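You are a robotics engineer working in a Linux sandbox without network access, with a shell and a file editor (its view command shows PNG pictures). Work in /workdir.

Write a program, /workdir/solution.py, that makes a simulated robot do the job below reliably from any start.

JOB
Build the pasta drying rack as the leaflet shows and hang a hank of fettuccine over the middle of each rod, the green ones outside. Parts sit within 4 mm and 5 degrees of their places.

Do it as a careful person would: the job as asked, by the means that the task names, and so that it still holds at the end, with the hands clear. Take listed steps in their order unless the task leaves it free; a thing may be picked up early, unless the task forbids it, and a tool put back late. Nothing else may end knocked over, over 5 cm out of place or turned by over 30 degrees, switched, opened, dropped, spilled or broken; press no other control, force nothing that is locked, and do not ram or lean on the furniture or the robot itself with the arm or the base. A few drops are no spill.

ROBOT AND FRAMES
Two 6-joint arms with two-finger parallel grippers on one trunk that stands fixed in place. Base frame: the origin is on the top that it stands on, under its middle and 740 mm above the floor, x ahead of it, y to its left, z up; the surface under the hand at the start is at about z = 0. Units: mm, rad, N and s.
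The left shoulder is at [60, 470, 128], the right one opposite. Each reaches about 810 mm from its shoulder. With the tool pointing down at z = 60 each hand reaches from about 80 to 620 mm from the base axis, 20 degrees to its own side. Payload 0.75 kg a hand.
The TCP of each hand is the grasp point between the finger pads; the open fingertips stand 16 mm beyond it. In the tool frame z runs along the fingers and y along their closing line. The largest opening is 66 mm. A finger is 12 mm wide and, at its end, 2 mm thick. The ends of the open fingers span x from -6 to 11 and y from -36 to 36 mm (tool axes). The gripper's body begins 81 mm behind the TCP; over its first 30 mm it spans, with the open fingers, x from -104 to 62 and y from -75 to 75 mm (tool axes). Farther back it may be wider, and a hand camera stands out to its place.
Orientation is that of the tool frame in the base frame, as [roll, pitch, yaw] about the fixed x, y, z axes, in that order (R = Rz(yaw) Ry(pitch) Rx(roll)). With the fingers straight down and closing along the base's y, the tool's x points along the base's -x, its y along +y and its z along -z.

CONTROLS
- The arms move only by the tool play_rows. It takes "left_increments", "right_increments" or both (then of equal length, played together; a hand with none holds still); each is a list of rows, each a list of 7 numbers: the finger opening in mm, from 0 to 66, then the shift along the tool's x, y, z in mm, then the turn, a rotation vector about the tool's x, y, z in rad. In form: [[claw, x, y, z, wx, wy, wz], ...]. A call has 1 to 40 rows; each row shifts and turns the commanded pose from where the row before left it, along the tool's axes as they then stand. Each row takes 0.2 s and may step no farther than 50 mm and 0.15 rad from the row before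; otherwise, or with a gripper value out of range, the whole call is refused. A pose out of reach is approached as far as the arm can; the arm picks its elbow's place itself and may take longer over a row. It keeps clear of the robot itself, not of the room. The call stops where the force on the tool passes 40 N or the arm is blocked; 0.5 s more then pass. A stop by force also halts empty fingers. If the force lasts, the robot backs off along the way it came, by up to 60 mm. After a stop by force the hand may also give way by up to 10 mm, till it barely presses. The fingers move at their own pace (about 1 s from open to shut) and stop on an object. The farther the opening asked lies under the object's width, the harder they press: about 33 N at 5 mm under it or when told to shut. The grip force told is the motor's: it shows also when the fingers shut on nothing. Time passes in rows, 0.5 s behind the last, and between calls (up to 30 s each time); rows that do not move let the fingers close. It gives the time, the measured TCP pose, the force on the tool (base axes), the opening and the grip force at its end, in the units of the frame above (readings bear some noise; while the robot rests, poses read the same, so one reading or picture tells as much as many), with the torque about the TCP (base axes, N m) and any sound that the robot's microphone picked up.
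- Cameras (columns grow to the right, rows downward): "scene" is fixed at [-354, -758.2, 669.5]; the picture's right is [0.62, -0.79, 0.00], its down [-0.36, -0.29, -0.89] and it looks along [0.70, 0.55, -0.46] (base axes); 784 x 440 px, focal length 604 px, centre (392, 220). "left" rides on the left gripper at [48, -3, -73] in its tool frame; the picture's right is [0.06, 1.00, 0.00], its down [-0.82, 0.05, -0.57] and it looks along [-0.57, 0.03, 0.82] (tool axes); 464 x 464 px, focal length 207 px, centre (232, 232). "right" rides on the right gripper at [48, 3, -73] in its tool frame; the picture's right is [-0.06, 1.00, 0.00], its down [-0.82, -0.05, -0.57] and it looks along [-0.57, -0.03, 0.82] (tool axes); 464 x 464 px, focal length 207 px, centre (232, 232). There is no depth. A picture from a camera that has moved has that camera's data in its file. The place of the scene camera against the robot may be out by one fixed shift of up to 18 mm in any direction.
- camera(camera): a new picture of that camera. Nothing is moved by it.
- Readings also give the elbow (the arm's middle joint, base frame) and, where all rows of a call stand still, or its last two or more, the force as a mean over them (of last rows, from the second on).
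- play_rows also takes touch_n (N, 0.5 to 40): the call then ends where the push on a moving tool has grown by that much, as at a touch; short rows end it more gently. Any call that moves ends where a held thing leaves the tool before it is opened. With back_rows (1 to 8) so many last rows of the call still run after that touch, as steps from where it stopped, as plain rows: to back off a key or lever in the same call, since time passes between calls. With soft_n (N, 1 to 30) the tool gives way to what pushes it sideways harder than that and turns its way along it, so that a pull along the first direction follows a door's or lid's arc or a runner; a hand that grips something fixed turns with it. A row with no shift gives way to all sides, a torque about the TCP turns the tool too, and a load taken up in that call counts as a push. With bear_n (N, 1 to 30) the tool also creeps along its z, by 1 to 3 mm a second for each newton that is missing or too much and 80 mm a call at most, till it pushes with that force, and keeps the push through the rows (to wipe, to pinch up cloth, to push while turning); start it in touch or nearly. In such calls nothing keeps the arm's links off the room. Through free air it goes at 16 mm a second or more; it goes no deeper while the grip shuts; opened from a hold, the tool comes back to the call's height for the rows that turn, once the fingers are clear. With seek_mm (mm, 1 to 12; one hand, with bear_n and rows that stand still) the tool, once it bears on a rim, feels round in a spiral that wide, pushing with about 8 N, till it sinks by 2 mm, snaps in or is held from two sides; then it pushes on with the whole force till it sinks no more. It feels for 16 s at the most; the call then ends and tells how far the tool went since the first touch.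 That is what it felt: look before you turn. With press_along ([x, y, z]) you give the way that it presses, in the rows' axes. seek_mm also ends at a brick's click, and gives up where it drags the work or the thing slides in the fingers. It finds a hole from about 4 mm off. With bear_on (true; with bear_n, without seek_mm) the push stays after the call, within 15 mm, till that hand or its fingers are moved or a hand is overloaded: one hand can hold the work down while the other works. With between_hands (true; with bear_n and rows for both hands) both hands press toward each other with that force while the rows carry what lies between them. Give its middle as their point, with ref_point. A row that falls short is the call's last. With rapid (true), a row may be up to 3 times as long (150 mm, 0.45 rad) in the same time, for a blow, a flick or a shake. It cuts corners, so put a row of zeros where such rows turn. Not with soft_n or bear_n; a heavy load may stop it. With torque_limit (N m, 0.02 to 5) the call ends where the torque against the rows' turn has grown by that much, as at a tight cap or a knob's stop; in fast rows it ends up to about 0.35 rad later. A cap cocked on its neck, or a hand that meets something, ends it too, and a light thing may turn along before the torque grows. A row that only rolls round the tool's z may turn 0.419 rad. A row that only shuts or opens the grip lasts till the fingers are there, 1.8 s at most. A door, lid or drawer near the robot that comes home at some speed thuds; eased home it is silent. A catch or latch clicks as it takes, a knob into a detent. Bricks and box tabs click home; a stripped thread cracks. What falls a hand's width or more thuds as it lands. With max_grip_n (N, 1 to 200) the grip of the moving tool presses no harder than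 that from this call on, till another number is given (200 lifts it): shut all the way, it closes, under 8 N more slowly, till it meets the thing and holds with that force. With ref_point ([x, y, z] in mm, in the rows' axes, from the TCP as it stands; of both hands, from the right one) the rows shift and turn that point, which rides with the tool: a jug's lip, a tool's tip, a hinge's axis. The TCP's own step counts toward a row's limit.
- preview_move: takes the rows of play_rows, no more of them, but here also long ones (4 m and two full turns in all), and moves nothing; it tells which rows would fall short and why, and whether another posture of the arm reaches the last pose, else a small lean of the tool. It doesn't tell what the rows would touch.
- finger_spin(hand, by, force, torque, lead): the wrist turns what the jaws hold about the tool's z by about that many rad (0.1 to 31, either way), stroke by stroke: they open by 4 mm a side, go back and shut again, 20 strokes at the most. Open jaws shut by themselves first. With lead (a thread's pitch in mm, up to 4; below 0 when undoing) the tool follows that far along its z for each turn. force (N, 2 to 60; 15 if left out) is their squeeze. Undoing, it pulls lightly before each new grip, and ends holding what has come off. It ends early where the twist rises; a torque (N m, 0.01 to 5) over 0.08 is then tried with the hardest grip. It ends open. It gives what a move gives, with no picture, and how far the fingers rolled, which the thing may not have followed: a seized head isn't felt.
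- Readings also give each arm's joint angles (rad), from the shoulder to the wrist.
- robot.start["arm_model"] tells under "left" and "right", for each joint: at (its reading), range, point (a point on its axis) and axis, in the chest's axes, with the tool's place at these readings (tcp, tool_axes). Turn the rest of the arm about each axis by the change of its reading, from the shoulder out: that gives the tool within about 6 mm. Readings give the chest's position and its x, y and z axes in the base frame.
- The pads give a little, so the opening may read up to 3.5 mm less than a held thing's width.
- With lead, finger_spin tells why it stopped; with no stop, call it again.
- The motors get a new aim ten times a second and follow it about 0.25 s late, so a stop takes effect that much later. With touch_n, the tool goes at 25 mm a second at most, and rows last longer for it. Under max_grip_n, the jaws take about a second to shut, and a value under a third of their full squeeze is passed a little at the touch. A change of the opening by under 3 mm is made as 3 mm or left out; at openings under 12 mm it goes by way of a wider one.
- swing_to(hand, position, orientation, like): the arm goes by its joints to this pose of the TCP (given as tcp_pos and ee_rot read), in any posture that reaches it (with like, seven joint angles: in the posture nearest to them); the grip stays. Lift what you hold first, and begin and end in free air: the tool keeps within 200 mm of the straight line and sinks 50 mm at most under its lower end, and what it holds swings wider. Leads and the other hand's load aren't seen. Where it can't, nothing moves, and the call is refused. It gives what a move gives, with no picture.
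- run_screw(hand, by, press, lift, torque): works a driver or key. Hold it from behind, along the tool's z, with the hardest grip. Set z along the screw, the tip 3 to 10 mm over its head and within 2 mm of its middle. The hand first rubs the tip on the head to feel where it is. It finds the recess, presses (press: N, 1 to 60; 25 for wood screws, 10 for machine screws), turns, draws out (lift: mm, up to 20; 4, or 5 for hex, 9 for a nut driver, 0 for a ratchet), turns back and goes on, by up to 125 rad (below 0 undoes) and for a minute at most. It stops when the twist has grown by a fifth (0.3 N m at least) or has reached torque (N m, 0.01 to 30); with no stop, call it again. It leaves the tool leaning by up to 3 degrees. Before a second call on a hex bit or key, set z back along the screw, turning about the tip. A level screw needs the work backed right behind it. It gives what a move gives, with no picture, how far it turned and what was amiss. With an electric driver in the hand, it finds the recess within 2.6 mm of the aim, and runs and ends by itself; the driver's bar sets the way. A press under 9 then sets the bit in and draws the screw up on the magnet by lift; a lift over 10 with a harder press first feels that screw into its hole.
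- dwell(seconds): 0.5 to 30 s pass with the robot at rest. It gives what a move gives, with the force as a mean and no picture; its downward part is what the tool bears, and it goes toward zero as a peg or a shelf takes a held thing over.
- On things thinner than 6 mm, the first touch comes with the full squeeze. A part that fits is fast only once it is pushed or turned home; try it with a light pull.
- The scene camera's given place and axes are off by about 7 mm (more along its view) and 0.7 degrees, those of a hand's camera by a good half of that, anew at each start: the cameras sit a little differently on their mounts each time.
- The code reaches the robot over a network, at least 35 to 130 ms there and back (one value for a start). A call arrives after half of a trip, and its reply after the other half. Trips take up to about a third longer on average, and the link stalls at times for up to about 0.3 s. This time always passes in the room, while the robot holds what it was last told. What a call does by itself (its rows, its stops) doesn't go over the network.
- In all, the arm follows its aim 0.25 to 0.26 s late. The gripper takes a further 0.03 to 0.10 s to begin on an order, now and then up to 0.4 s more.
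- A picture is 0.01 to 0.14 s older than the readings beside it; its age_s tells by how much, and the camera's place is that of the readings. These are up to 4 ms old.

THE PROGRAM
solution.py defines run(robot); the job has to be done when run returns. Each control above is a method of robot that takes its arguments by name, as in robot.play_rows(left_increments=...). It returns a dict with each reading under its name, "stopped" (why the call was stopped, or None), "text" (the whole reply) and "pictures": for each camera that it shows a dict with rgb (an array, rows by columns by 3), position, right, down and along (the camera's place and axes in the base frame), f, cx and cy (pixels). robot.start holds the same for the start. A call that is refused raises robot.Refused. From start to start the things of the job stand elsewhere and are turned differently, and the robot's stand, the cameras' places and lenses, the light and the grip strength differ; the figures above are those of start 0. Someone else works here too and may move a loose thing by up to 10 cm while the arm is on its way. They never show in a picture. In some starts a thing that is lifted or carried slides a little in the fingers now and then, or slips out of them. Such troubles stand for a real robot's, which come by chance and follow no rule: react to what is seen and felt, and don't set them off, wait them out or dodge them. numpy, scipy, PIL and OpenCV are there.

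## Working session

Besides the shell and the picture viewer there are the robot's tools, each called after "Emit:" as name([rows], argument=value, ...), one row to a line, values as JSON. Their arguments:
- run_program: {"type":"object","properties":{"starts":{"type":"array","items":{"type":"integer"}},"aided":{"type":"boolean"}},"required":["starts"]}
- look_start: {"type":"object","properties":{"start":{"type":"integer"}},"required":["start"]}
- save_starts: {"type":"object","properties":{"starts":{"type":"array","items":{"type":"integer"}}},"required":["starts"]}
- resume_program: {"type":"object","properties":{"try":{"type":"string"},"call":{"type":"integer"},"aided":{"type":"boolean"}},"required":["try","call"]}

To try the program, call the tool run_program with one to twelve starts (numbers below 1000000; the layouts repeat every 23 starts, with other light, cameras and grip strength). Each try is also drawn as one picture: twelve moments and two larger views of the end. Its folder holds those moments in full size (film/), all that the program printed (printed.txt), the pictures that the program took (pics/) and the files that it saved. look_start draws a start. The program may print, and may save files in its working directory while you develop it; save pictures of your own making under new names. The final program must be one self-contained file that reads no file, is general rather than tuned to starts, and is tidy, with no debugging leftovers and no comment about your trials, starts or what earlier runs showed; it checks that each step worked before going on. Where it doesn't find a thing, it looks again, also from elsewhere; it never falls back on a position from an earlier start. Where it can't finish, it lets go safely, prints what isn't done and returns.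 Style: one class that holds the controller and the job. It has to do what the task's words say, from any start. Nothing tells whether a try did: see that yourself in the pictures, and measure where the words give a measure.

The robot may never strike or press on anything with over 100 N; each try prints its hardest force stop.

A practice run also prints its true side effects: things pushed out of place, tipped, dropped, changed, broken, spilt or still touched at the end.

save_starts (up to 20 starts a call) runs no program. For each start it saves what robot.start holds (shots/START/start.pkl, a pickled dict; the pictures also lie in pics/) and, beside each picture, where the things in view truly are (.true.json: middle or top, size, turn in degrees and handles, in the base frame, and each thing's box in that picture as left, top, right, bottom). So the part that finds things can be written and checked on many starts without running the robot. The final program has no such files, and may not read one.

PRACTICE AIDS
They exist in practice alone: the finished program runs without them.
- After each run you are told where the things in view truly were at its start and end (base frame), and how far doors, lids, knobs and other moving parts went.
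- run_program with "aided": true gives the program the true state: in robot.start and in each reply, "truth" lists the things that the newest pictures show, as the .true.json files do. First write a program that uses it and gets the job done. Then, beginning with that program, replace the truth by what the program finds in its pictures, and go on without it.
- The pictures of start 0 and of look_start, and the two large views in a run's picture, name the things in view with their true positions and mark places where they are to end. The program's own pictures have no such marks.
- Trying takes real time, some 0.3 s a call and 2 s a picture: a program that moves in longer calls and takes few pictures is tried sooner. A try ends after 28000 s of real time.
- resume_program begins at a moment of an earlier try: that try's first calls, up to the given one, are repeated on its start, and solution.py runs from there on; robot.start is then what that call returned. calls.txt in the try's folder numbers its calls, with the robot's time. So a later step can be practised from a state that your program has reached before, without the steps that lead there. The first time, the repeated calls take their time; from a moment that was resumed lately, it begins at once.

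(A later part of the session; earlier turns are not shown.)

View /workdir/v/s504.jpg

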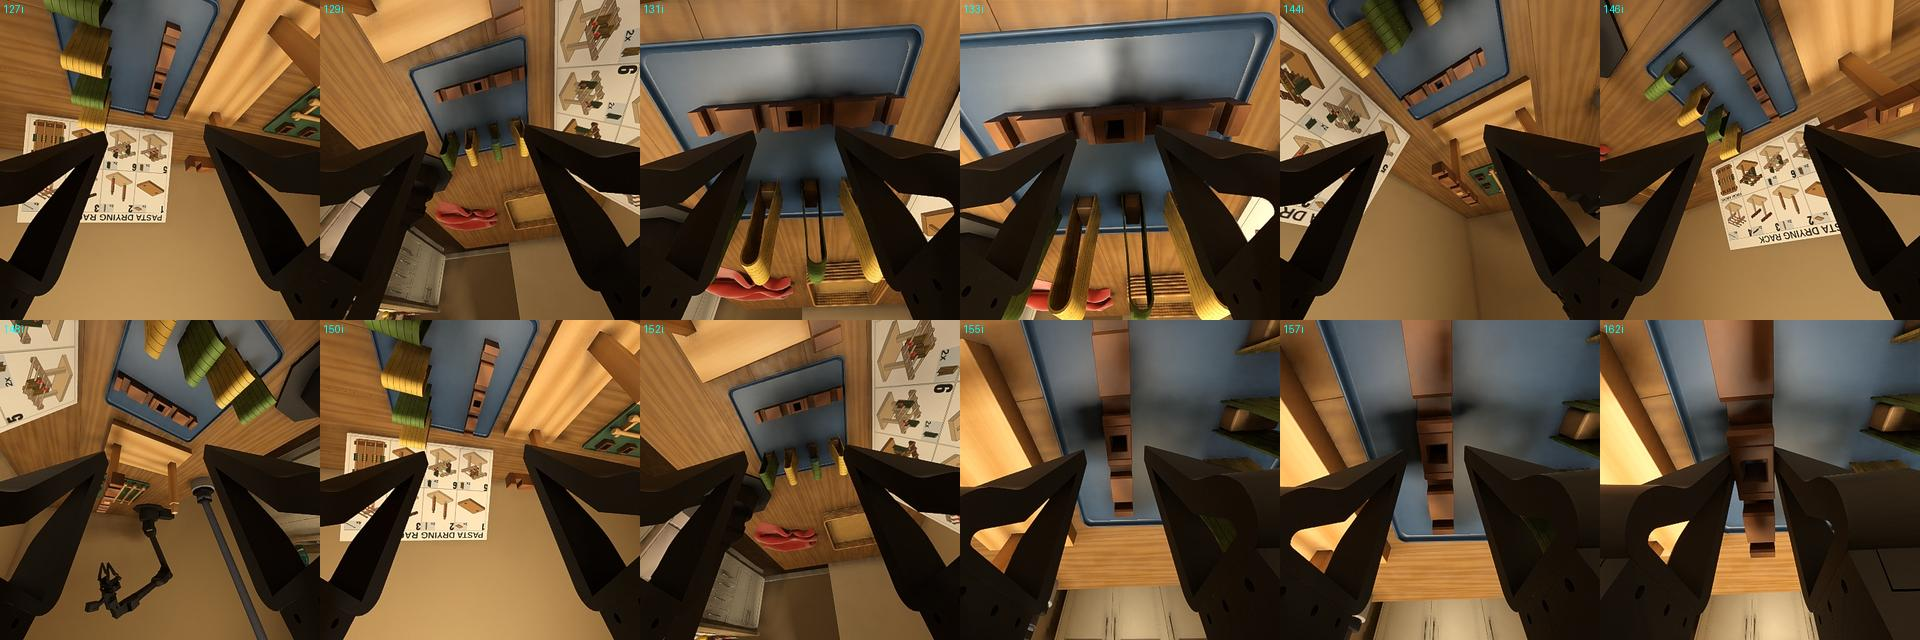

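View /workdir/v/s505.jpg

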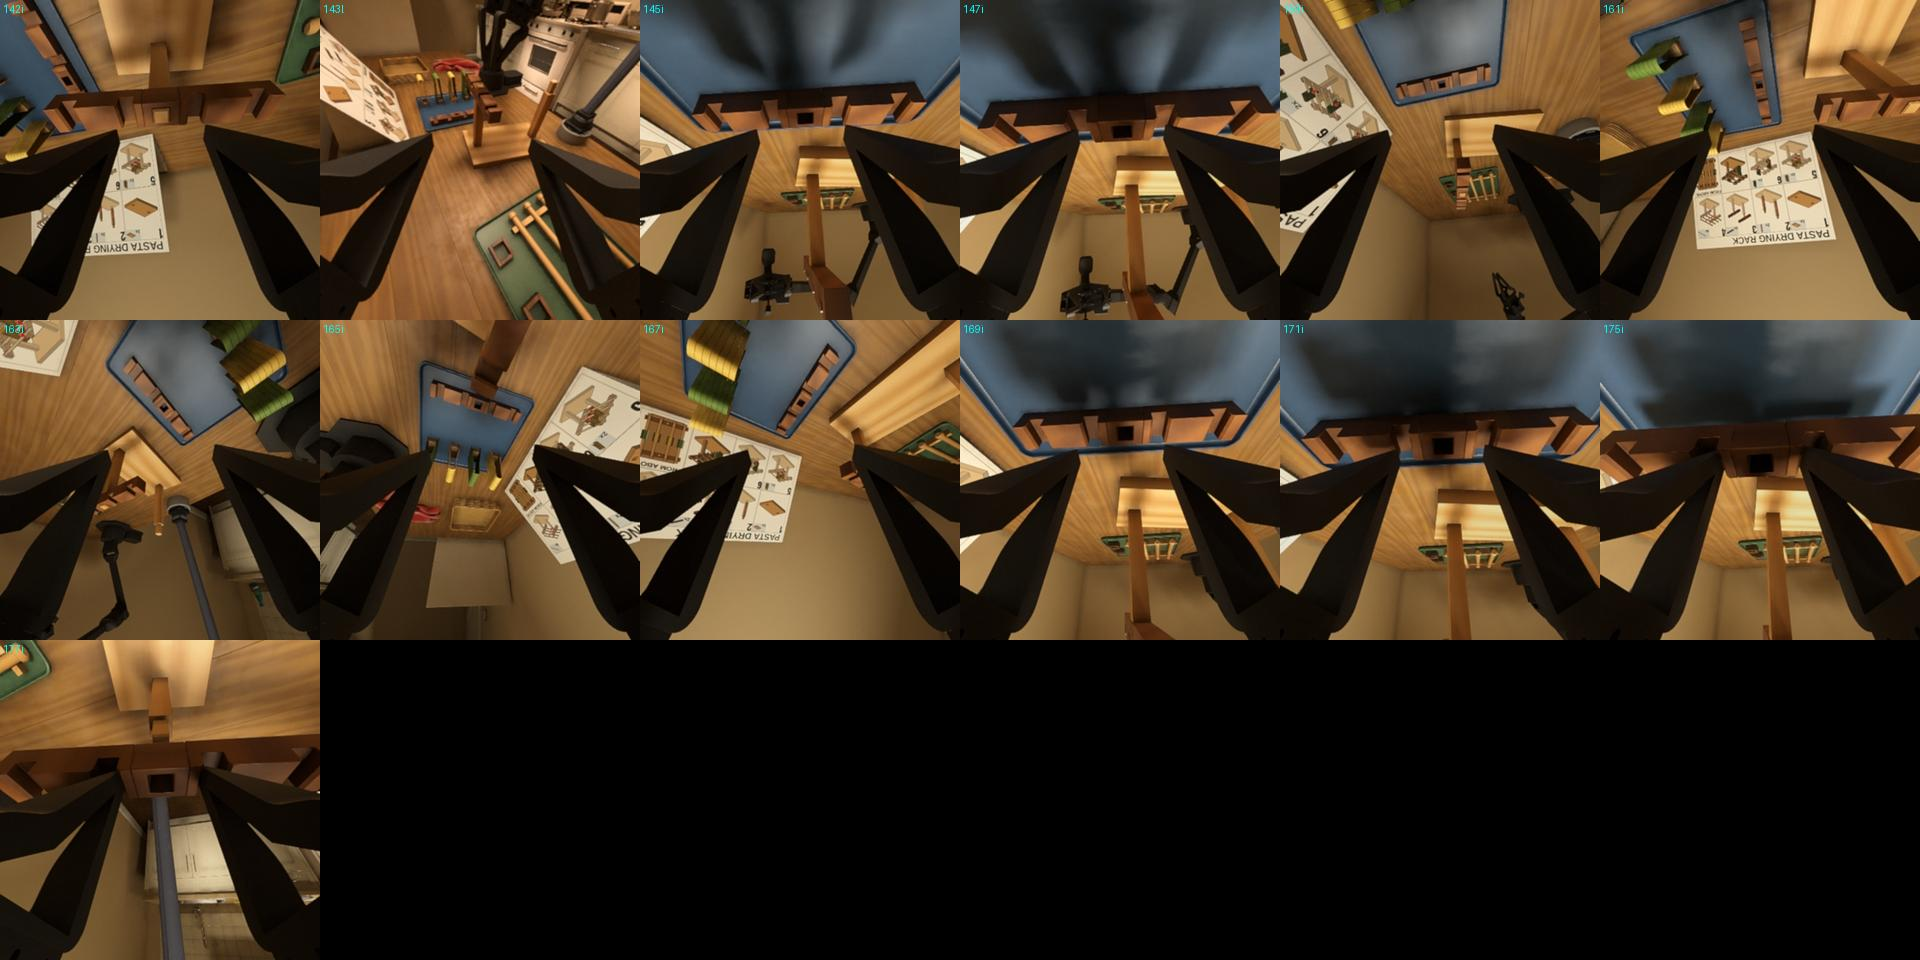

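View /workdir/runs/052_start512/film.png

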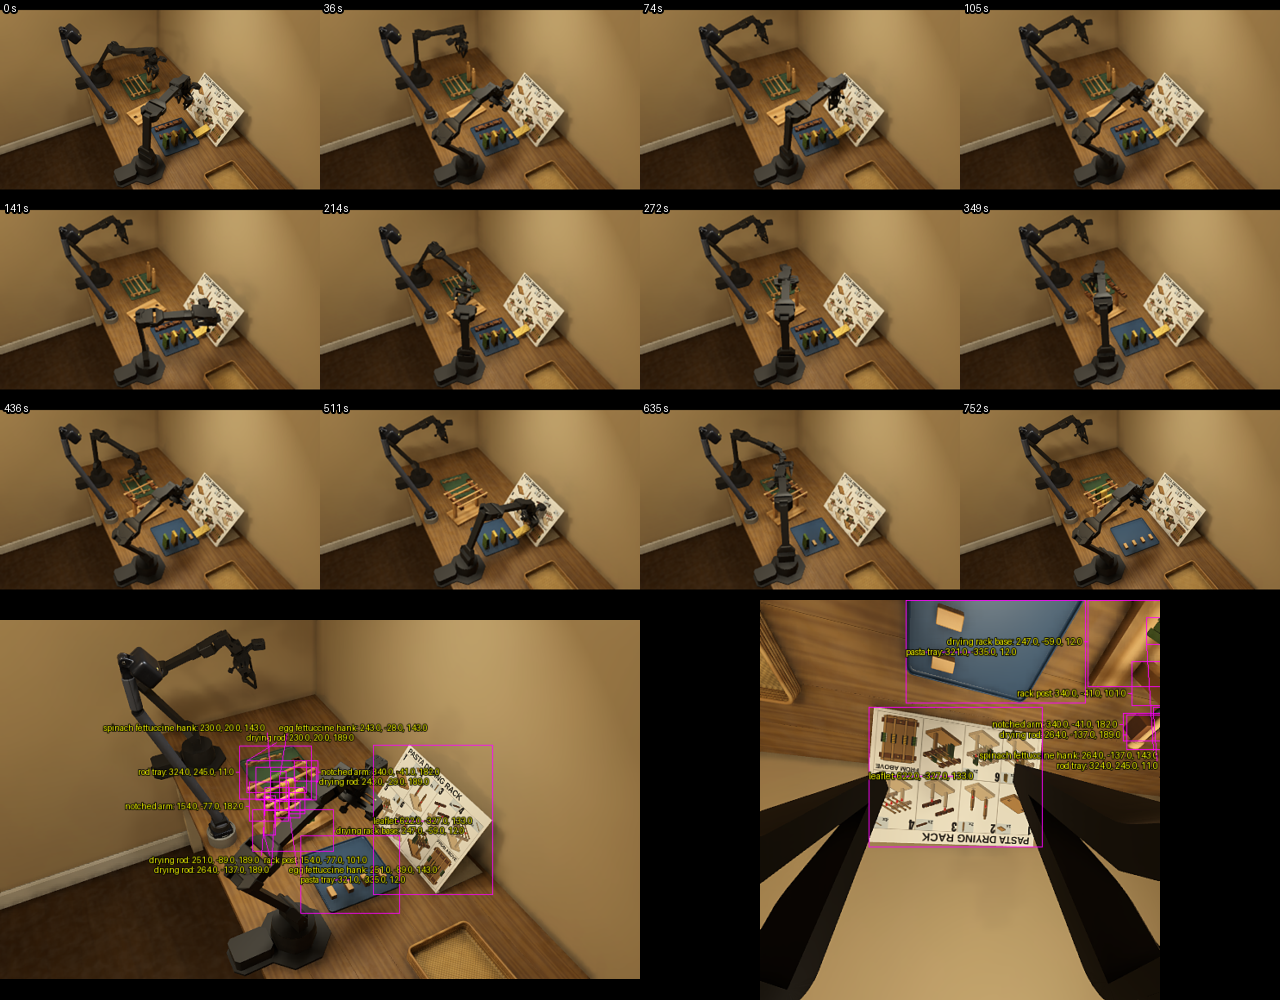

